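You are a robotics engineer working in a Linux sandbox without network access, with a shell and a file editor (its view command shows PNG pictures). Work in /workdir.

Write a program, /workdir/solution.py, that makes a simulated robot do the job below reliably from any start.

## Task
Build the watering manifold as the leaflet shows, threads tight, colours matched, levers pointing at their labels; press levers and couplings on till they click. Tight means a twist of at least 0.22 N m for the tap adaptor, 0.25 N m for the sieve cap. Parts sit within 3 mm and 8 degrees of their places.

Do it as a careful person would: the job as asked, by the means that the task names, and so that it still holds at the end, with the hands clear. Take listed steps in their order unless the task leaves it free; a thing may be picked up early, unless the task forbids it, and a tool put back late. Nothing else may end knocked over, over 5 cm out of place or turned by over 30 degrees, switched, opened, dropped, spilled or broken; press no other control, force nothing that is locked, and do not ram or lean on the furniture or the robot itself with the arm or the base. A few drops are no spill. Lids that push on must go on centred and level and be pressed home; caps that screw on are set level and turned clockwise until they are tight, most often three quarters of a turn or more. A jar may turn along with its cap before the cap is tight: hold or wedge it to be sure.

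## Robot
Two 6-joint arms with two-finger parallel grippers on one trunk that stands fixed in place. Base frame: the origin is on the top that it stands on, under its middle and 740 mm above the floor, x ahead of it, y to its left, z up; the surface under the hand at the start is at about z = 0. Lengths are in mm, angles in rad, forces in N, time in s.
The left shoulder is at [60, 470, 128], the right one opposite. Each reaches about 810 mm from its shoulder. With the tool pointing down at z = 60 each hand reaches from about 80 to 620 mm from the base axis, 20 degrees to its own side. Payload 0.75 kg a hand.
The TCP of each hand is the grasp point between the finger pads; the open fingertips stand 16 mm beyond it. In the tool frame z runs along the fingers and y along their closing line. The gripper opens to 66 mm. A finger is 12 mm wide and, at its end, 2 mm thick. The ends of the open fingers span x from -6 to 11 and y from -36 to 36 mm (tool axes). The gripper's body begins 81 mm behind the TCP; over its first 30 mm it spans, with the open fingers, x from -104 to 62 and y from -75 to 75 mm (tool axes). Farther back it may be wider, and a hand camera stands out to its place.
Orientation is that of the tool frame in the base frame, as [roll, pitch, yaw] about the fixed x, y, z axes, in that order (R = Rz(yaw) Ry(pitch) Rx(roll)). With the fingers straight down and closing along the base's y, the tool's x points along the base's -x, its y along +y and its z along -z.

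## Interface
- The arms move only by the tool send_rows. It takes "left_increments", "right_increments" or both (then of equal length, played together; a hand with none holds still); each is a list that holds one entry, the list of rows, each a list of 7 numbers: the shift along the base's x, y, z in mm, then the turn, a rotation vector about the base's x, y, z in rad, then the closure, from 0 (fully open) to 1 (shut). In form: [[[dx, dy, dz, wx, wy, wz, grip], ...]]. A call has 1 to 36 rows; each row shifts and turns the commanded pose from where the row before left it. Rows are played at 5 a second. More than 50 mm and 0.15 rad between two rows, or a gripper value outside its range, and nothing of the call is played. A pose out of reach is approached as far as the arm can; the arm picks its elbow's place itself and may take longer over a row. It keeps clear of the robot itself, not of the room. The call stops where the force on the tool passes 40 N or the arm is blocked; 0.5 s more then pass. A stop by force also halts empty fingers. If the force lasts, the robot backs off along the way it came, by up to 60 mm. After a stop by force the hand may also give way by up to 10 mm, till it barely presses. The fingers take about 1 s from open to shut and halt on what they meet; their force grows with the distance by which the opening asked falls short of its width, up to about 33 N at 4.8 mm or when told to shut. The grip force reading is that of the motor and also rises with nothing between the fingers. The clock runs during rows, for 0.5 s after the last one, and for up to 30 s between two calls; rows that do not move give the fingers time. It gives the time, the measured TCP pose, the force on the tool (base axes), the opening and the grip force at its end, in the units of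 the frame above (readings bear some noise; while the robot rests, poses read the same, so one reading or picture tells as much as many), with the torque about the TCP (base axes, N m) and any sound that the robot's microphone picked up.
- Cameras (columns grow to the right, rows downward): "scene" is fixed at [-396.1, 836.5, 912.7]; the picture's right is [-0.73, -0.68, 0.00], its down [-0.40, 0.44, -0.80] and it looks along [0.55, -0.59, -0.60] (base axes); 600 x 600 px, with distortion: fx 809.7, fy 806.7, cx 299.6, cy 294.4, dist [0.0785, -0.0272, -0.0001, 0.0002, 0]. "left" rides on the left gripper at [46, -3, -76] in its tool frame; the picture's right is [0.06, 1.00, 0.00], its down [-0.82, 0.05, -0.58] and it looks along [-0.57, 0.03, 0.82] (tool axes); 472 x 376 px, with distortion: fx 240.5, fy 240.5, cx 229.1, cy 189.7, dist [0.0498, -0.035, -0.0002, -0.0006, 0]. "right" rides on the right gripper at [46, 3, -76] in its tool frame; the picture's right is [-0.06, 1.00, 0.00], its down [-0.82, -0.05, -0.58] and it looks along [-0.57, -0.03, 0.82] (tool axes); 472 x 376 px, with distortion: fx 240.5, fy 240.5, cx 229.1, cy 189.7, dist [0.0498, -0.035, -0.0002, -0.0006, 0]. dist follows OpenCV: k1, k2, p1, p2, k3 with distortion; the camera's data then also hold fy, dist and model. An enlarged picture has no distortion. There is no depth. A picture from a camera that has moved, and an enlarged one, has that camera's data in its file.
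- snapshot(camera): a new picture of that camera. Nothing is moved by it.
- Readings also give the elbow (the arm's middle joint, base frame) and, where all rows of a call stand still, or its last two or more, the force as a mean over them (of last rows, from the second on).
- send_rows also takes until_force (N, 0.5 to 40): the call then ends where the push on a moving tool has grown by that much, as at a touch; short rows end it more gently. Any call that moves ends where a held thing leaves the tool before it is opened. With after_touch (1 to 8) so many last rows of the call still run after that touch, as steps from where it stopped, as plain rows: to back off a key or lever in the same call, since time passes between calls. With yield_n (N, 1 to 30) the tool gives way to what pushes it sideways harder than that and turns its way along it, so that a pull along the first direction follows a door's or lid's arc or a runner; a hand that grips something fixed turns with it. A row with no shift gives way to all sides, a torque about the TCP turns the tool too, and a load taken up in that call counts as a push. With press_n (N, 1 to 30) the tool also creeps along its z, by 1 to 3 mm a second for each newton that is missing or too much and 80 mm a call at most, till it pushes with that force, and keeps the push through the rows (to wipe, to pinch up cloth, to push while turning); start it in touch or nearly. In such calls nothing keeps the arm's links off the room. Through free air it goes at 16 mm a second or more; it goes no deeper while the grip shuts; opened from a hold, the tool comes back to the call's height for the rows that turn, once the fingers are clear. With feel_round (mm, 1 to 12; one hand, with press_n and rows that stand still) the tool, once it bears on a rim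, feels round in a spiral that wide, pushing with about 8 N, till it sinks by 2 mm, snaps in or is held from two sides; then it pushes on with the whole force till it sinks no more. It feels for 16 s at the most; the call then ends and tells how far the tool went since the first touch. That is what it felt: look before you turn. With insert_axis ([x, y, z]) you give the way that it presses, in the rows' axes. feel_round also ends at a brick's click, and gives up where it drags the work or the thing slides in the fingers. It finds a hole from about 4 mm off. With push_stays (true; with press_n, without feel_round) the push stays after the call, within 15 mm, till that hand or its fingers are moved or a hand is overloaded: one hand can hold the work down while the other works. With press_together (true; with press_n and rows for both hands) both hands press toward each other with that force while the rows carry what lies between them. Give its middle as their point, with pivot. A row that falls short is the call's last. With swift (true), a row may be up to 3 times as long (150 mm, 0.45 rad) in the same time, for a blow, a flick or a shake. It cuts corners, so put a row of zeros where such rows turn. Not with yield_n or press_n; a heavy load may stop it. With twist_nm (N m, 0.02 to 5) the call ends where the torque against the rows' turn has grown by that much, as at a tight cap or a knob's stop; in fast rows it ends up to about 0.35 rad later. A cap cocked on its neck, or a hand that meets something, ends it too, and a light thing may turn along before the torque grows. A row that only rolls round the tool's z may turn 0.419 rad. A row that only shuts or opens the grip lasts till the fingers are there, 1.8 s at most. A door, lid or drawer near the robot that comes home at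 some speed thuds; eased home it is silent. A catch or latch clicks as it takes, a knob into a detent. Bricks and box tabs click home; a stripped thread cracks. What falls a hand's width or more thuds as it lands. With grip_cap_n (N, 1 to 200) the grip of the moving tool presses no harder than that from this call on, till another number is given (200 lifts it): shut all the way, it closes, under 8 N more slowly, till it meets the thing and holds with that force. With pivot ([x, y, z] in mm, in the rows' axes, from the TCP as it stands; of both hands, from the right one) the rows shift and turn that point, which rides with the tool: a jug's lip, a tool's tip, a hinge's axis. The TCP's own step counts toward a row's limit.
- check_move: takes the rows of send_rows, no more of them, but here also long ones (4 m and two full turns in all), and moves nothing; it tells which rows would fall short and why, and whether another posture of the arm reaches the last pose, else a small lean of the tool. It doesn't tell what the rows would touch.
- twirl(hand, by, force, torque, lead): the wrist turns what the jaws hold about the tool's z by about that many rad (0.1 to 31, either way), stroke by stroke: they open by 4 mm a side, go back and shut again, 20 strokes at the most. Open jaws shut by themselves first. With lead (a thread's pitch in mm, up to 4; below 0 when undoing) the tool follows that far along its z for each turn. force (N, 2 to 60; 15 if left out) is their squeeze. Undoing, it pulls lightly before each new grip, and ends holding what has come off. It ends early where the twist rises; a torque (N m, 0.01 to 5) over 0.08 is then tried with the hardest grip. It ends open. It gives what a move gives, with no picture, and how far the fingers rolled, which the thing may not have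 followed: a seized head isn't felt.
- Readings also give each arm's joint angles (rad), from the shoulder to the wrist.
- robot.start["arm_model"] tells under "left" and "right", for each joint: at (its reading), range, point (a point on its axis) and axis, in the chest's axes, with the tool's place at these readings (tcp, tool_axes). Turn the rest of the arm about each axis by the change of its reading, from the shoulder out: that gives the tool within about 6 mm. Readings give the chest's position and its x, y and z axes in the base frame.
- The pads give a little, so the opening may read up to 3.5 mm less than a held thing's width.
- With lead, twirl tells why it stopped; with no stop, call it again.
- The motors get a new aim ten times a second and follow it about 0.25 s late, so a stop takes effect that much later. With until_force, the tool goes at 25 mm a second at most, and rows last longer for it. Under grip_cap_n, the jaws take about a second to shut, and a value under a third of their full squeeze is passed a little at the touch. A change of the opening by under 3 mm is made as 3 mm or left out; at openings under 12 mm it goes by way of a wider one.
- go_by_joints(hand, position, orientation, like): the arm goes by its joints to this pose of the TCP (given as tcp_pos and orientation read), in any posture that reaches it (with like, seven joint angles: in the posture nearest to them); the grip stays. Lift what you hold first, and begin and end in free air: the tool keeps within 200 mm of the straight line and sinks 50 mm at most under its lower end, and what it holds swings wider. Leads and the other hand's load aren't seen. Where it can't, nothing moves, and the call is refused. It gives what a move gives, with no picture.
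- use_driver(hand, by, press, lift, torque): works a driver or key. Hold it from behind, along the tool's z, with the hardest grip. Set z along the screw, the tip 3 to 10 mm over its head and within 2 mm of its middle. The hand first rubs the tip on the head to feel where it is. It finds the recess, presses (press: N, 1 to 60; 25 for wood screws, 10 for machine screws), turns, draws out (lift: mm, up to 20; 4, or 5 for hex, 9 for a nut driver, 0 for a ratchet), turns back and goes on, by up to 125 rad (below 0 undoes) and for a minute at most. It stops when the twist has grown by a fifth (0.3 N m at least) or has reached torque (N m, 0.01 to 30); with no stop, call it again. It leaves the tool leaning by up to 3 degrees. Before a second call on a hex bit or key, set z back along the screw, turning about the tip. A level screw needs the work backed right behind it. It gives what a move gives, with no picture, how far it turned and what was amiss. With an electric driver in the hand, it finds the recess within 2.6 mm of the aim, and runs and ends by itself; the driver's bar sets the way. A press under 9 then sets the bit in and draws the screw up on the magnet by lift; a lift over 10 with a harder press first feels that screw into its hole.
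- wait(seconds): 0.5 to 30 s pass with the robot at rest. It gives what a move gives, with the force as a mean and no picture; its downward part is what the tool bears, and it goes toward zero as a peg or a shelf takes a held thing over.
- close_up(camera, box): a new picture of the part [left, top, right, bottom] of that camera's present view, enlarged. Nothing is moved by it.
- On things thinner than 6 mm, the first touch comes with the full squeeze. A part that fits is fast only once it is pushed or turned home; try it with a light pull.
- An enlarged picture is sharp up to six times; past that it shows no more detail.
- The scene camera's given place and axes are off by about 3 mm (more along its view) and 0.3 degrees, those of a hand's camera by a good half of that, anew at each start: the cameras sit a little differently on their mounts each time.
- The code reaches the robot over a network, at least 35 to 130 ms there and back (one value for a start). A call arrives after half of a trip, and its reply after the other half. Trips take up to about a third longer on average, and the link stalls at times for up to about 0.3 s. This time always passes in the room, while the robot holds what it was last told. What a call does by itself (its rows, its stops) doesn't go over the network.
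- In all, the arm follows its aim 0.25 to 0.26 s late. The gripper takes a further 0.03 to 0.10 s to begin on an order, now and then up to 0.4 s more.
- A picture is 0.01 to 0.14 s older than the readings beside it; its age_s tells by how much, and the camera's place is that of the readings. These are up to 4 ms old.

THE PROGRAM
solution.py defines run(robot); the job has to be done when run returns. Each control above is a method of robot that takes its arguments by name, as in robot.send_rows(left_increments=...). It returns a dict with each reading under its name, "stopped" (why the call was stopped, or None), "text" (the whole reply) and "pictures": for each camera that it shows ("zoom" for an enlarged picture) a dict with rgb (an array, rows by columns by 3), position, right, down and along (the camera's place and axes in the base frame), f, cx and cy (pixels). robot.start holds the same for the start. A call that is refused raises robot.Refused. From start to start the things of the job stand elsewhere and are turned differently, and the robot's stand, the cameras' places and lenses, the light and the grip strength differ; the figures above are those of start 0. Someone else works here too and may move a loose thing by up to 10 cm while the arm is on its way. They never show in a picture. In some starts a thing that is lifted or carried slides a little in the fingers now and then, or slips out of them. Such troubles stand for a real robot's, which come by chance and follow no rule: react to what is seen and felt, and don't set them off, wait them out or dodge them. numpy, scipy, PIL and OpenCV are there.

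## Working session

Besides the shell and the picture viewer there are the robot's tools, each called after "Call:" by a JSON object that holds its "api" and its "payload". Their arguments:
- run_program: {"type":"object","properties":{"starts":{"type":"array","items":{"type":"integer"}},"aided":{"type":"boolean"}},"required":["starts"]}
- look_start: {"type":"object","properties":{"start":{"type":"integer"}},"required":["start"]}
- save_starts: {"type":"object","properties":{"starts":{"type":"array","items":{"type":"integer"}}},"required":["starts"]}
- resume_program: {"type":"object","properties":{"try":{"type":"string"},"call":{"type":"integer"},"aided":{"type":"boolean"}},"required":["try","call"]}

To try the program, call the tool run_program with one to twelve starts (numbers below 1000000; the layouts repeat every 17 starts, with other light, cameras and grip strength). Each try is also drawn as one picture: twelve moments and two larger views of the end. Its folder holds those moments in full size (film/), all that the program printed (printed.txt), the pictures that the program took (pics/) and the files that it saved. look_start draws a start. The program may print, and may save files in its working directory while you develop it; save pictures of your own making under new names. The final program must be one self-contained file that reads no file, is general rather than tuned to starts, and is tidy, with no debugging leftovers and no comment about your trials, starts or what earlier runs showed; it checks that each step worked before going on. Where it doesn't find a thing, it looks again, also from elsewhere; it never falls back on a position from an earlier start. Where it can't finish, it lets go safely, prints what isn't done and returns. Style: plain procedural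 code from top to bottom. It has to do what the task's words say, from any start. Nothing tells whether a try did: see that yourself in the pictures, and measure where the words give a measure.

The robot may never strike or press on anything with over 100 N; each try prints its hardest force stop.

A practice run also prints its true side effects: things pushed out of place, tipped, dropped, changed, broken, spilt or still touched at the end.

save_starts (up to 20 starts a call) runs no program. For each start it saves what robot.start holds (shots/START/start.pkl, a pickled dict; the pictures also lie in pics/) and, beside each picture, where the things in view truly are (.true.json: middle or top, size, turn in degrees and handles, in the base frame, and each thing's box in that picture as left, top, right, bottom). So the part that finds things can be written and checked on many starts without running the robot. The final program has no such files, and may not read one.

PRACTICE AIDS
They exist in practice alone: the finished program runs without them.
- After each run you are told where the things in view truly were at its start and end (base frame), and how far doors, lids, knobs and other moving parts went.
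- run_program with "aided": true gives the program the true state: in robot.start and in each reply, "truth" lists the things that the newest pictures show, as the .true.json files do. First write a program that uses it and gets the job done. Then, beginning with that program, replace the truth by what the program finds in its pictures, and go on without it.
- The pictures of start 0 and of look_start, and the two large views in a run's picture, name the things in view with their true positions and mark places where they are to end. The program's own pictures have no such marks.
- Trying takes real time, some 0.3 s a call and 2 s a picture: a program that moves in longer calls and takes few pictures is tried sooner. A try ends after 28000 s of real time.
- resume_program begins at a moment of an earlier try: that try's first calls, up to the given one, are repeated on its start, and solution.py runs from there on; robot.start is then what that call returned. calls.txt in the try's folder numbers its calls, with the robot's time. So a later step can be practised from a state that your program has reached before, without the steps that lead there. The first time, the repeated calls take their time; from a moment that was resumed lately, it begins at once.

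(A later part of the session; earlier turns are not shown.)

```bash
cd /workdir && cat src/h_build.py
```

```text
# ---------------------------------------------------------------- fitting the parts

# The leaflet's steps. For each part: the heights of its underside where it meets its seat, under which it has surely
# found that, and when it is home; and the twist reading (N m) at which its thread is surely tight.
STEPS = [("sieve", SOCKET_TOP, 60.0, 50.8, 0), ("cap", SOCKET_TOP, 82.2, 74.3, 0.45),
         ("valve", NECK_TOP, 60.0, 54.2, 0), ("adaptor", 68.0, 66.3, 58.5, 0.42),
         ("lever", STEM_TOP, 40.0, 35.2, 0), ("coupling", 101.5, 87.0, 81.0, 0)]
# The parts that are pressed on, with the height of the face on which the fingertips bear.
PRESSED = {"lever": 16.0, "coupling": 36.1}
STROKE_END = 2.65
# Where to aim, try after try, if a part doesn't go in.
NUDGES = [(0, 0), (0, 0), (1, 0), (-1, 0), (0, 1), (0, -1), (0, 0), (2, 0), (-2, 0),
          (1.3, 1.3), (-1.3, -1.3), (1.3, -1.3), (-1.3, 1.3)]


def list_seats(job):
    """All seats in the leaflet's order; within a step, those farthest from the arms come first."""
    seats = []
    for kind, entry, engaged, home, twist in STEPS:
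        spots = {"plain": (0, SOCKET_Y)} if kind in ("sieve", "cap") else {
            colour: (STEM_X * (kind == "lever"), y) for colour, y in OUTLET_Y.items()}
        step = [SimpleNamespace(key=(kind, colour if kind in PRESSED else "plain"), spot=spot, twist=twist,
                                entry=entry, engaged=engaged, home=home,
                                name=kind if colour == "plain" else f"{kind} of the {colour} outlet")
                for colour, spot in spots.items()]
        seats += sorted(step, key=lambda seat: abs(seat_pose(job, seat)[1, 3]))
    return seats


def sight_seat(job, arm, seat, hiding):
    """The seat's pose as the hand's camera sees the board from here, or else as the calibration has it."""
    solids, board = job.fixtures["board"]
    spot = apply(board, (*seat.spot, seat.entry))
    view = zoom(job, arm.hand, spot, 70)
    if view:
        place, share, _ = fit(view, solids, board, view["hand"] + hiding, [2, 2, 1] + [0.002] * 3, pose(spot), 16)
        board = place if share > 0.35 else board
    return seat_pose(job, seat, board)


def set_on(job, arm, seat):
    """Lowers the held part onto its seat, guided by the hand's camera. Returns the seat's pose."""
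    part, entry = arm.load, seat.entry - seat.home
    turning = seating(job, arm, part, inverse(part.in_hand), seat, -3)
    if turning is None:
        raise Trouble(f"the {part.kind} sits badly in the hand")
    travel(job, arm, raised(arm, seat_pose(job, seat) @ turning @ inverse(part.in_hand), entry + 35))
    look_in_hand(job, arm)
    move(job, arm, raised(arm, seat_pose(job, seat) @ turning @ inverse(part.in_hand), entry + 12))
    for nudge in NUDGES:
        if not look_in_hand(job, arm):
            raise Trouble(f"the {part.kind} is not seen as it should be in the hand")
        home = sight_seat(job, arm, seat, [(part.solids, held_pose(arm))])
        goal = shifted(home, (*nudge, 0)) @ turning @ inverse(part.in_hand)
        job.clicked = False
        sink(job, arm, goal, entry + 8, entry - 1)
        if held_pose(arm)[2, 3] - home[2, 3] < seat.engaged - seat.home:
            return home
        ease_off(job, arm)
        move(job, arm, raised(arm, goal, entry + 11))
    raise Trouble(f"the {part.kind} doesn't go onto its seat")


def comes_off(job, arm):
    """Whether a light pull lifts the held part off its seat."""
    start = tool_pose(arm)
    for height in np.arange(2, 15, 2):
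        creep(job, arm, shifted(start, height * Z), True)
        if arm.push < -TOUCH:
            ease_off(job, arm)
            return False
    return True


def press_home(job, arm, part):
    """Presses a part down with the fingertips on its top, ever harder till it clicks."""
    top = apply(part.place, (0, 0, PRESSED[part.kind]))
    axes = plumb(arm, top)[:3, :3]
    if room_at(arm, pose(top + FINGERTIP * Z, axes), part.width, bodies_of(job, part)) < 2:
        axes = tool_pose(arm)[:3, :3]
    goal = pose(top - FINGERTIP * axes[:, 2], axes)
    settle(job, arm, shifted(goal, 4 * Z))
    set_opening(job, arm, 0)
    sink(job, arm, goal, 1.5, 0)
    for force in range(7, 38, 3):
        if job.clicked or arm.push > 30:
            break
        send(job, arm, [bearing(arm, pose((*goal[:2, 3], tool_pose(arm)[2, 3]), axes), force)] * 2, True)
    draw_back(job, arm, part.width + PLAY)
    if not job.clicked:
        raise Trouble(f"the {part.kind} doesn't click home")


def plumb(arm, spot):
    """The tool's pose if it stood upright over a spot, at its present height and heading."""
    tool = tool_pose(arm)
    return pose((*spot[:2], tool[2, 3]), turn(Z * (heading(tool[:3, 1]) - np.pi / 2)) @ DOWN)


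def grip_anew(job, arm, home):
    """Lets go of the part on its thread, turns the hand back and takes hold again."""
    part = arm.load
    part.place, arm.load = shifted(home, np.clip(held_pose(arm)[2, 3] - home[2, 3], 0, 7) * Z), None
    _, height, beyond = GRIPS[part.kind]
    level = part.place[2, 3] + height + FINGERTIP - beyond
    ease_off(job, arm)
    set_opening(job, arm, part.width + PLAY)
    settle(job, arm, pose((*home[:2, 3], level), plumb(arm, home[:, 3])[:3, :3]))
    aim = arm.joints + arm.slack
    send(job, arm, [np.append(aim[:5], roll) for roll in np.arange(aim[5], -STROKE_END - 0.07, -0.14)], False)
    settle(job, arm, pose((*home[:2, 3], level), plumb(arm, home[:, 3])[:3, :3]))
    close_on(job, arm, part)


def screw_tight(job, arm, seat, home):
    """Turns the held part clockwise under a light push, stroke by stroke, till the twist shows that it is tight."""
    if tool_pose(arm)[2, 2] > -np.cos(0.05):
        grip_anew(job, arm, home)
    turned_by, firm = 0.0, 0
    while turned_by < 32:
        if arm.joints[5] > STROKE_END:
            grip_anew(job, arm, home)
        step = min(0.26, STROKE_END + 0.08 - arm.joints[5]) if arm.twist < 0.16 else 0.05
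        aim = bearing(arm, plumb(arm, home[:, 3]), 3)
        aim[5] = arm.joints[5] + arm.slack[5] + step
        send(job, arm, [aim], True)
        turned_by, firm = turned_by + step, firm + (arm.twist > seat.twist - 0.1)
        if arm.twist > seat.twist and firm > 1 or firm > 9:
            return
    raise Trouble(f"the {arm.load.kind} doesn't come tight")


def sight_seated(job, arm, part, seat, least_score=0.4):
    """How far a part lies off its home, as a pose, if the hand's camera sees it on its seat."""
    home = sight_seat(job, arm, seat, [(part.solids, part.place)])
    start = shifted(home, Z * np.clip(part.place[2, 3] - home[2, 3], 0, 20))
    solids, board = job.fixtures["board"]
    view = zoom(job, arm.hand, middle_of(part.solids, start), 45)
    if not view:
        return None
    others = view["hand"] + [(solids, home @ inverse(seat_pose(job, seat)) @ board)]
    place, score = match(view, part.solids, start, others, [0.7, 0.7, 8, 0.02, 0.02, 0.05], 45, 0.15)
    return inverse(home) @ place if score > least_score else None


def inspect(job, arm, part, seat):
    """Looks whether a part that was let go sits home on its seat, from other sides too if it doesn't seem to."""
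    start, seen = tool_pose(arm), False
    for roll in (0, 0.8, -0.8):
        if roll:
            higher = raised(arm, start, 25, -start[:3, 2]) @ pose(axes=turn(Z * roll))
            if not reachable(arm, higher):
                continue
            travel(job, arm, higher)
        miss = sight_seated(job, arm, part, seat)
        if miss is not None:
            part.place, seen = seat_pose(job, seat) @ miss, True
            if length(miss[:2, 3]) < 2 and -3 < miss[2, 3] < 2.5 and length(turn_of(miss)[:3 if part.kind == "lever" else 2]) < 0.1:
                return
    if not seen:
        forget(job, part)
        job.lost = part.key, seat_pose(job, seat)[:3, 3]
    raise Trouble(f"the {part.kind} is not " + ("home" if seen else "seen on its seat"))


def install(job, seat):
    job.seat = seat
    part = choose(job, seat)
    seated = on_seat(job, part, seat)
    arm = fetch(job, part, seat)
    if seated and not comes_off(job, arm):
        home = sight_seat(job, arm, seat, [(part.solids, held_pose(arm))])
    else:
        lift(job, arm)
        home = set_on(job, arm, seat)
    if seat.twist:
        screw_tight(job, arm, seat, home)
    let_go(job, arm)
    if part.kind in PRESSED and not job.clicked:
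        part.place[:2, 3] = home[:2, 3]
        press_home(job, arm, part)
    inspect(job, arm, part, seat)
    forget(job, part)
    job.needed[seat.key] -= 1
    job.parts = [other for other in job.parts if job.needed[other.key]]
    solids, board = job.fixtures["board"]
    fitted = [solid(body["colour"], body["points"] + (*seat.spot, seat.home)) for body in part.solids]
    job.fixtures["board"] = (solids + fitted, board)


# ---------------------------------------------------------------- the whole job

def empty_hand(job, arm):
    """Lets go of what a hand holds where that is borne, or else sets it on the table."""
    part = arm.load
    if not holds(arm):
        forget(job, part)
        job.lost, arm.load = (part.key, tool_pose(arm)[:3, 3] * [1, 1, 0]), None
        set_opening(job, arm, part.width + PLAY)
        return
    part.place = held_pose(arm)
    lowest = apply(part.place, corners_of(part.solids))[:, 2].min()
    if lowest < 3 or on_seat(job, part, job.seat) and lowest < job.seat.engaged + 1:
        let_go(job, arm)
        return
    move(job, arm, raised(arm, tool_pose(arm), 20))
    place = next(set_downs(job, arm, part, inverse(part.in_hand), at_rest(part.kind, part.place), arm), part.origin)
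    put_down(job, arm, place)


def search_seat(job, seat):
    """Looks whether a part that has gone astray sits on its seat."""
    home = seat_pose(job, seat)
    arm = take_turn(job, nearest_hand(job, home[:3, 3]))
    yaw = heading(home[:3, 3] - arm.shoulder)
    look_from(job, arm, home[:3, 3] - turn(Z * yaw) @ (70 * X), yaw, False, home[:3, 3])
    for height in (0, seat.entry - seat.home):
        part = make_part(seat.key, shifted(home, height * Z), 1.0)
        miss = sight_seated(job, arm, part, seat, 0.6)
        if miss is not None:
            part.place = home @ miss
            if on_seat(job, part, seat):
                job.parts.append(part)
                return


def recover(job):
    """Empties the hands after some trouble, draws them up, and looks for a part that has gone astray."""
    for arm in job.arms.values():
        if arm.load:
            empty_hand(job, arm)
        if tool_pose(arm)[2, 3] < 130:
            draw_back(job, arm, max(arm.opening, 25))
    if job.lost:
        key, spot = job.lost
        if key == job.seat.key and length((spot - seat_pose(job, job.seat)[:3, 3])[:2]) < 60:
            search_seat(job, job.seat)
        search_around(job, key, spot)
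        job.lost = None


def persist(job, name, step, *arguments):
    """Tries a step till it works, setting things right in between. Tells whether it did."""
    for job.setbacks in range(12):
        try:
            if job.setbacks:
                recover(job)
            step(job, *arguments)
            return True
        except (Trouble, job.robot.Refused) as trouble:
            print(f"{name}: {trouble}")
    return False


def prepare(job):
    """Calibrates both arms on the board and finds what stands on the table."""
    views = []
    for hand in HANDS:
        views += find_board(job, take_turn(job, hand))
        find_bystanders(job, views)
        views += survey(job, hand, SURVEY_VIEWS)
    find_bystanders(job, views)
    search_everywhere(job, COUNTS, False)


def finish(job):
    for arm in job.arms.values():
        if arm.load:
            empty_hand(job, arm)
        park(job, arm)


def run(robot):
    arms = {hand: make_arm(robot, hand) for hand in HANDS}
    feet = {hand: (ARM_FOOT, pose(arm.shoulder * [1, 1, 0])) for hand, arm in arms.items()}
    job = SimpleNamespace(robot=robot, arms=arms, fixtures={"post": (POST, pose()), **feet}, parts=[], needed=dict(COUNTS),
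                          sightings=[], lighting={}, seat=None, lost=None, clicked=False, failed_grasps=[],
                          dice=np.random.default_rng(1))
    undone = ["everything"]
    if persist(job, "looking round", prepare):
        seats = list_seats(job)
        while seats and persist(job, seats[0].name, install, seats[0]):
            seats.pop(0)
        undone = [seat.name for seat in seats]
    persist(job, "taking the hands away", finish)
    print("Not done: " + ", ".join(undone) if undone else "The manifold is built.")
```

```bash
cd /workdir && cat src/e_find.py
```

```text
# ---------------------------------------------------------------- finding the board and calibrating the arms

# Views of the board for the calibration: turn about the vertical, lean about x and y, distance.
CALIBRATION_VIEWS = [(0, 0, 0, 300), (0, 0, 0, 215), (0.7, 0, 0, 220), (1.4, 0, 0, 230), (1.1, 0.3, 0.1, 240),
                     (0.2, -0.3, -0.3, 230), (-0.6, 0.25, -0.2, 230), (-1.4, 0, 0, 225), (-1.0, -0.25, 0.15, 290),
                     (-0.1, 0.1, 0.25, 230)]


def picture(job, camera, box=None):
    """A view from a camera, placed by the calibration. Its "hand" holds what that camera's hand hides."""
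    height, width = job.robot.start["pictures"][camera]["rgb"].shape[:2]
    reply = job.robot.close_up(camera=camera, box=box or [0, 0, width, height])
    view = make_view(reply["pictures"]["zoom"], job.lighting.setdefault(camera, []), box is None)
    view["hand"] = []
    if camera in job.arms:
        arm = job.arms[camera]
        view["eye"] = tool_pose(arm) @ mount(arm.errors)
        view["camera"] = view["eye"] @ inverse(arm.reading) @ view["camera"]
        view["hand"] = [(finger_solids(arm.width), tool_pose(arm))]
    return view


def zoom(job, camera, middle, radius):
    """An enlarged view of what lies within a radius of a point, or None where that is out of the camera's sight."""
    data = job.robot.start["pictures"][camera]
    lens = pose(data["position"], np.transpose([data["right"], data["down"], data["along"]]))
    if camera in job.arms:
        arm = job.arms[camera]
        lens = tool_pose(arm) @ mount(arm.errors) @ inverse(arm.first_reading) @ lens
    local, size = apply(inverse(lens), middle), np.array(data["rgb"].shape[1::-1])
    spot = local[:2] / max(local[2], 1) * data["f"] + [data["cx"], data["cy"]]
    if local[2] < 20 or (spot < 0).any() or (spot > size).any():
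        return None
    half = size / 2 * np.clip(2 * data["f"] * radius * length(local) / local[2] ** 2 / size[1], 1 / 6, 1)
    spot = np.clip(spot, half, size - half)
    return picture(job, camera, [int(round(value)) for value in (*(spot - half), *(spot + half))])


def cover(view, bodies, margin=0):
    """The pixels of a view that these bodies cover."""
    mask = np.zeros(view["size"][::-1], np.uint8)
    for solids, place in bodies:
        for part in solids:
            corners = apply(place, part["points"])
            corners = corners[apply(inverse(view["camera"]), corners)[:, 2] > 5]
            if len(corners) > 2:
                cv2.fillConvexPoly(mask, cv2.convexHull(np.clip(project(view, corners), -2e4, 2e4).astype(np.int32)), 1)
    return cv2.dilate(mask, np.ones((2 * margin + 1,) * 2, np.uint8)) > 0


def thinned(view):
    """A view with no more in it than it takes to look for the large things."""
    maps = {colour: likeness(view, colour) for colour in ("white", "green", "clay")}
    return {"maps": maps, **{name: view[name] for name in ("camera", "f", "centre", "size", "hand")}}


def locate(views, marks, xs, ys, yaws, known=()):
    """The pose on the table at which a thing's marks suit their colours best, and how well they do."""
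    grid = np.stack(np.meshgrid(xs, ys, [0.0]), -1).reshape(-1, 1, 3)
    scores = np.zeros((len(yaws), len(grid)))
    for view in views:
        hidden = cover(view, view["hand"] + list(known))
        for colour, sign, spots in marks:
            image = np.where(hidden, 0, sign * likeness(view, colour) - 0.3 * (sign > 0))
            image = cv2.GaussianBlur(image.astype(np.float32), (0, 0), 2.0)
            image[[0, -1]], image[:, [0, -1]] = 0, 0
            for number, yaw in enumerate(yaws):
                scores[number] += sample(image, project(view, grid + np.array(spots) @ turn(Z * yaw).T)).sum(1)
    number, cell = np.unravel_index(scores.argmax(), scores.shape)
    return pose(grid[cell, 0], turn(Z * yaws[number])), scores.max() / sum(len(spots) for _, _, spots in marks)


def calibrate(job):
    """Finds the board's pose and the arms' errors that best explain all sightings of the board."""
    board = job.fixtures["board"][1]
    arm_spread = [0.02, 0.01, 0.01, 0.04, 0.03, 0.06, 2, 2, 2, 0.004, 0.004, 0.004, 3]
    spread = np.array([100, 100, 0.5] + 2 * arm_spread)

    def misses(values):
        place, result = pose((*values[:2], 0), turn(Z * values[2])), [values[3:] / spread[3:]]
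        for hand, joints, seen, weight in job.sightings:
            errors = values[3:].reshape(2, -1)[HANDS.index(hand)]
            miss = inverse(tool_pose(job.arms[hand], joints, errors) @ mount(errors)) @ place @ inverse(seen)
            result.append(weight @ np.append(miss[:3, 3], turn_of(miss)))
        return np.concatenate(result)

    first = np.concatenate([board[:2, 3], [heading(board[:3, 0])]] + [job.arms[hand].errors for hand in HANDS])
    values = least_squares(misses, first, x_scale=spread, loss="soft_l1", f_scale=3, max_nfev=6).x
    job.fixtures["board"] = (BOARD, pose((*values[:2], 0), turn(Z * values[2])))
    for hand, errors in zip(HANDS, values[3:].reshape(2, -1)):
        job.arms[hand].errors = errors


def sight_board(job, arm, view):
    """Fits the board in a hand's view and takes that into the calibration."""
    place, share = job.fixtures["board"][1], 0
    for reach in (45, 10, 6):
        place, share, information = fit(view, BOARD, place, view["hand"], [15] * 3 + [0.08] * 3, view["eye"], reach)
    if share < 0.55:
        return False
    doubt = np.linalg.inv(information + 1e-3 * np.eye(6)) + np.diag([0.2] * 3 + [0.001] * 3) ** 2
    job.sightings.append((arm.hand, arm.joints, inverse(view["eye"]) @ place, np.linalg.cholesky(np.linalg.inv(doubt)).T))
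    calibrate(job)
    return True


def find_board(job, arm):
    """Looks over the table till the board is in sight, then calibrates this arm on it from several sides."""
    side = SIDE[arm.hand]
    for x, y in ((230, 70), (230, 250), (120, 0), (330, 120), (300, 400)):
        travel(job, arm, pose((x, side * y, 280), DOWN))
        view, known = picture(job, arm.hand), job.fixtures.get("board")
        if not known:
            place, score = locate([view], BOARD_MARKS, np.arange(150, 560, 6), np.arange(-400, 400, 6), np.arange(-0.4, 0.41, 0.05))
            job.fixtures["board"] = (BOARD, place)
        if sight_board(job, arm, view):
            break
        if not known:
            del job.fixtures["board"]
    else:
        raise Trouble("the board is not to be seen")
    views = []
    for yaw, lean_x, lean_y, distance in CALIBRATION_VIEWS:
        board = job.fixtures["board"][1]
        axes = turn([lean_x, lean_y, 0]) @ turn(Z * yaw) @ DOWN
        goal = pose(apply(board, (-40, 40 + 60 * side, 30)) - axes @ (distance * unit(np.array([-0.3, 0, 1])) + [46, 0, -76]), axes)
        goal[0, 3] = min(goal[0, 3], board[0, 3] - 20)
        for _ in range(8):
            if not reachable(arm, goal, 0.1):
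                goal[1, 3] += 20 * side
        if reachable(arm, goal):
            travel(job, arm, goal)
            view = picture(job, arm.hand)
            views += [thinned(view)] * sight_board(job, arm, view)
    if len(views) < 5:
        raise Trouble(f"the {arm.hand} arm could not be calibrated")
    return views[3:]


def find_bystanders(job, views):
    """The leaflet's stand and the flower pot are tall enough to be in the gripper's way."""
    board, steps = job.fixtures["board"], np.arange(-12, 13, 3)
    x, y = board[1][:2, 3]
    for name, solids, marks, xs, ys, yaws in (
            ("leaflet", LEAFLET, LEAFLET_MARKS, (x + 50, x + 330), (y - 300, y + 300), np.arange(-0.3, 0.31, 0.05)),
            ("pot", POT, POT_MARKS, (100, 640), (-850, 850), [0.0]),
            ("tray", TRAY, TRAY_MARKS, (100, 700), (-900, 900), np.arange(-0.3, 0.31, 0.1))):
        place, score = locate(views, marks, np.arange(*xs, 10), np.arange(*ys, 12), yaws, [board])
        if score > 0.1:
            yaws = heading(place[:3, 0]) + steps / 200
            job.fixtures[name] = (solids, locate(views, marks, place[0, 3] + steps, place[1, 3] + steps, yaws, [board])[0])


# ---------------------------------------------------------------- finding the parts

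COUNTS = {("sieve", "plain"): 1, ("cap", "plain"): 1, ("valve", "plain"): 4, ("adaptor", "plain"): 4,
          **{(kind, colour): 1 for kind in ("lever", "coupling") for colour in COLOURS}}
SHAPES = {key: part_solids(*key) for key in COUNTS}
# About how high a part's middle lies over what it rests on.
PART_MIDDLE = 15.0
# How far a part that lies on its side dips toward its thin end.
DIPS = {"valve": 0.19, "lever": 0.14}
# The outline of these parts is the same both ways up: radii just inside and outside the hollow in their underside.
HOLLOWS = {"cap": (20.5, 24.0), "lever": (2.4, 6.5)}
# The score of a sighting that needs no second look.
SURE = 0.75
# How far off its expected pose a part may be that leans on something.
ASKEW = [15, 15, 8, 0.3, 0.3, 0.3]


def corners_of(solids):
    return np.vstack([part["points"] for part in solids])


def middle_of(solids, place):
    corners = corners_of(solids)
    return apply(place, (corners.min(0) + corners.max(0)) / 2)


def resting(solids, axes, spot):
    """The pose of a part with these axes that rests on the table with its middle over a spot."""
    place = pose((0, 0, -(corners_of(solids) @ axes.T)[:, 2].min()), axes)
    return shifted(place, (np.append(spot[:2], 0) - middle_of(solids, place)) * [1, 1, 0])


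def tips_left(place):
    """How many quarter turns a part in this pose is from standing upright."""
    return int(round(np.arccos(np.clip(place[2, 2], -1, 1)) / (np.pi / 2)))


def levelled(kind, axes):
    """The axes nearest to these with which a part has an end or a side squarely up."""
    up = axes[2]
    sides = [X, Y] if kind == "lever" else [unit(up * [1, 1, 0])]
    rest = max((sign * side for side in sides + [Z] for sign in (1, -1)), key=lambda side: side @ up)
    return axes @ turn(unit(np.cross(rest, up)) * np.arccos(min(rest @ up, 1)))


def at_rest(kind, axes):
    """The axes nearest to these with which a part rests on a flat top."""
    axes = levelled(kind, axes[:3, :3])
    thick_end = axes[:, 0 if kind == "lever" else 2]
    return turn(np.cross(thick_end, Z) * DIPS.get(kind, 0) * (tips_left(axes) == 1)) @ axes


def postures(kind, fallen):
    """The ways in which a part may be turned as it rests on the table, as far as its outline tells them apart."""
    yaws = [turn(Z * angle) for angle in np.arange(16) * np.pi / 8]
    tipped = [at_rest(kind, yaw @ turn(Y * np.pi / 2)) for yaw in yaws]
    if kind == "lever":
        return yaws + (tipped[:8] + [at_rest(kind, yaw @ turn(X * np.pi / 2)) for yaw in yaws]) * fallen
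    upturned = [turn(Y * np.pi)] * (fallen and kind in ("cap", "valve"))
    return yaws[:1] + tipped[:8 if kind == "sieve" else 16] * (fallen or kind == "coupling") + upturned


def right_way_up(view, key, place, others):
    """A part's pose, turned over if the end that faces the camera shows a hollow where it should have none, or the reverse."""
    solids, facing = SHAPES[key], unit(apply(inverse(place), view["camera"][:3, 3]))[2]
    if key[0] not in HOLLOWS or abs(facing) < 0.45:
        return place
    top, circle = corners_of(solids)[:, 2].max() * Z, np.array([turn(Z * angle) @ X for angle in np.arange(24) * np.pi / 12])
    inner, outer = (project(view, apply(place, radius * circle + top * (facing > 0))) for radius in HOLLOWS[key[0]])
    seen = np.isin(cast(view, outer, [(solids, place)] + others)[0], range(len(solids)))
    seen &= ((outer > 0) & (outer < view["size"])).all(1)
    steps = abs(np.log(sample(view["light"], inner) / sample(view["light"], outer)))[seen]
    return place @ pose(top, turn(X * np.pi)) if seen.sum() > 12 and (np.median(steps) > 0.12) == (facing > 0) else place


def agreement(view, solids, place, others):
    """How well the colours inside a body's outline suit it, and how much of it is in plain view."""
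    flat = project(view, apply(place, corners_of(solids)))
    pixels = flat.min(0) + np.mgrid[0.02:1:0.04, 0.02:1:0.04].reshape(2, -1).T * np.ptp(flat, axis=0)
    whole = cast(view, pixels, [(solids, place)])[0]
    pixels = pixels[(whole >= 0) & ((pixels > 0) & (pixels < view["size"] - 1)).all(1)]
    first = cast(view, pixels, [(solids, place)] + others)[0]
    values = np.concatenate([sample(likeness(view, part["colour"]), pixels[first == number])[:, 0]
                             for number, part in enumerate(solids) if (first == number).any()] + [[0]])
    return values.mean(), len(values) / max((whole >= 0).sum(), 1)


def near_to(bodies, point, distance=130):
    return [(solids, place) for solids, place in bodies if len(solids) > 3 or len(solids) == 1 or length(place[:3, 3] - point) < distance]


def match(view, solids, start, others, spread, reach, plain=0.85, about=None):
    """Fits a part from an expected pose. Returns its pose and a score from 0 to 1."""
    about = pose(middle_of(solids, start)) if about is None else about
    place, share, _ = fit(view, solids, start, others, spread, about, reach)
    if 0.2 < share < 0.75:
        place, share, _ = fit(view, solids, place, others, spread, about, 10)
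    suits, visible = agreement(view, solids, place, others)
    tested = len(outline(view, solids, place, others)[0]) / max(len(outline(view, solids, place, [])[0]), 1)
    return place, share * min(suits / 0.8, 1) * min(visible / plain, tested / (0.8 * plain), 1)


def off_plate(job, spot):
    """How far a spot lies beside the board's plate; below 0 over it."""
    return gap(np.array([(*spot[:2], PLATE_TOP / 2, 0)]), [(BOARD[:1], job.fixtures["board"][1])])


def identify(job, view, bodies, spot, keys, fallen):
    """The part that best explains what a view shows at a spot: its key, pose and score. A fallen one may lie askew."""
    others = view["hand"] + near_to(bodies, spot)
    reach = 14 * view["f"] / length(spot - view["camera"][:3, 3])
    floors, trials = [0] + [PLATE_TOP] * bool(fallen and off_plate(job, spot) < 30), []
    for key in keys:
        for axes, floor in product(postures(key[0], fallen), floors):
            start = shifted(resting(SHAPES[key], axes, spot), floor * Z)
            start = shifted(start, (on_plane(view, project(view, spot), middle_of(SHAPES[key], start)[2]) - spot) * [1, 1, 0])
            points, normals, colours, _ = outline(view, SHAPES[key], start, others, 10.0)
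            if len(points) > 15:
                trials.append((best_shift(view, points, normals, colours, reach, reach / 20)[1], key, start))
    if not trials:
        return None, None, 0
    best = [trial[1:] for trial in sorted(trials, key=lambda trial: -trial[0])[:7 * len(floors) + 2 if fallen else 5]]
    plain = 0.7 if PLATE_TOP in floors else 0.85
    results = [(key, *match(view, SHAPES[key], start, others, [15, 15, 2.5, 0.01, 0.01, 0.3], reach, plain)) for key, start in best]
    if fallen and max(result[2] for result in results) < 0.9:
        results += [(key, *match(view, SHAPES[key], start, others, ASKEW, reach, plain)) for key, start in best]
    key, place, score = max(results, key=lambda result: result[2])
    return key, right_way_up(view, key, place, others), score


def is_gone(job, view, part):
    """Whether a view plainly shows that a part isn't where it was."""
    if length(part.place[:3, 3] - view["camera"][:3, 3]) > 450:
        return False
    suits, visible = agreement(view, part.solids, part.place, view["hand"] + bodies_of(job, part))
    return visible > 0.8 and suits < 0.15


def scan(job, camera, fallen=False, around=None):
    """Adds the parts that a camera sees and that are not yet known for sure, all of them or those around a point."""
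    view, tried = picture(job, camera), []
    eye = view["camera"][:3, 3]
    job.parts = [part for part in job.parts if not is_gone(job, view, part)]
    for colour in ("plain",) + COLOURS:
        keys = [key for key in COUNTS if key[1] == colour and job.needed[key]]
        found = bool(keys)
        while found:
            found = False
            bodies = bodies_of(job, *(part for part in job.parts if doubtful(part)))
            known = [(solids[1:] if fallen and solids[0] is BOARD[0] else solids, place) for solids, place in bodies]
            mask = (likeness(view, colour) > 0.5) & ~cover(view, view["hand"] + known, 2)
            mask = cv2.morphologyEx(mask.astype(np.uint8), cv2.MORPH_OPEN, np.ones((3, 3), np.uint8))
            _, _, stats, centres = cv2.connectedComponentsWithStats(mask)
            for area, centre in zip(stats[1:, cv2.CC_STAT_AREA], centres[1:]):
                spot = on_plane(view, centre, PART_MIDDLE)
                way = spot - eye
                size = area * (way @ view["camera"][:3, 2]) ** 3 / length(way) / view["f"] ** 2
                if not (130 < size < 6000 and -80 < spot[0] < 720 and abs(spot[1]) < 690 and way[2] < -0.5 * length(way)):
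                    continue
                if any(length(spot - other) < 5 for other in tried) or around is not None and length(spot - around) > 220:
                    continue
                tried.append(spot)
                close = zoom(job, camera, spot, 45)
                key, place, score = identify(job, close, bodies, spot, keys, fallen) if close else (None, None, 0)
                found |= bool(score > 0.55 and note_part(job, make_part(key, place, score, fallen)))
    return view


def make_part(key, place, score, fallen=False):
    return SimpleNamespace(key=key, kind=key[0], solids=SHAPES[key], place=place, score=score, fallen=fallen)


def doubtful(part):
    return part.fallen and part.score < SURE


def note_part(job, part):
    """Keeps a sighting of a part, unless it clashes with a fixed thing or with a sure or better sighting."""
    middle = middle_of(part.solids, part.place)
    rivals = [other for other in job.parts if length(middle_of(other.solids, other.place) - middle) < 17
              and other.score < min(part.score, SURE)]
    cores = [(*apply(part.place, body["middle"]), 0) for body in part.solids if body["radius"] > 10]
    if gap(np.array(cores + [(*middle, 0)]), bodies_of(job, *rivals)) < -2:
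        return False
    for other in rivals:
        forget(job, other)
    job.parts.append(part)
    return True


def forget(job, part):
    job.parts = [other for other in job.parts if other is not part]


def missing(job):
    """The kinds of which too few parts are known for sure."""
    return [key for key in COUNTS if sum(part.key == key and not doubtful(part) for part in job.parts) < job.needed[key]]


def look_from(job, arm, spot, yaw, fallen, around=None):
    """Scans the table with the tool over a spot, or as near to that as the arm reaches."""
    goal = pose((*spot[:2], 270), turn(Z * yaw) @ DOWN)
    out = unit((goal[:3, 3] - arm.shoulder) * [1, 1, 0])
    for step in (0, -25, 25, -50, 50, -75, -100, -130, -160):
        if reachable(arm, shifted(goal, step * out), 0.05):
            travel(job, arm, shifted(goal, step * out))
            return [thinned(scan(job, arm.hand, fallen, around))]
    return []


# Where a hand looks from to survey its side of the table: x, y outward, and its turn outward.
SURVEY_VIEWS = [(200, 60, 0), (310, 170, 0.1), (290, 150, 1.57), (300, 380, 1.57), (400, 400, 0), (240, 200, -2.9), (330, 560, 1.57)]
FURTHER_VIEWS = [(400, 200, -0.6), (430, 330, 0.6), (330, 330, -1.57), (180, 120, -1.57), (260, 300, 2.6), (430, 540, 0),
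                 (270, 560, 2.6), (280, 380, 0), (130, 250, -1.0)]


def survey(job, hand, stations):
    return [view for x, y, yaw in stations for view in look_from(job, take_turn(job, hand), (x, SIDE[hand] * y), SIDE[hand] * yaw, False)]


def nearest_hand(job, spot):
    return min(HANDS, key=lambda hand: length(job.arms[hand].shoulder - spot))


def search_around(job, key, spot):
    """Looks for a part near the spot where it was last known, from several sides till it is seen for sure."""
    arm = take_turn(job, nearest_hand(job, spot))
    for swerve, back in ((0, 70), (1.6, 70), (-1.6, 70), (0.8, 150), (-0.8, 150), (0, -20)):
        if key in missing(job):
            yaw = heading(spot - arm.shoulder) + swerve
            look_from(job, arm, spot - turn(Z * yaw) @ (back * X), yaw, True, spot)


def search_everywhere(job, keys, fallen):
    """Looks all over the table, and at last with the scene camera, till none of these kinds of part is missing."""
    for hand, (x, y, yaw) in product(HANDS, FURTHER_VIEWS + SURVEY_VIEWS * fallen):
        if set(keys) & set(missing(job)):
            look_from(job, take_turn(job, hand), (x, SIDE[hand] * y), SIDE[hand] * yaw, fallen)
    if set(keys) & set(missing(job)):
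        for arm in job.arms.values():
            park(job, arm)
        scan(job, "scene", fallen)
```

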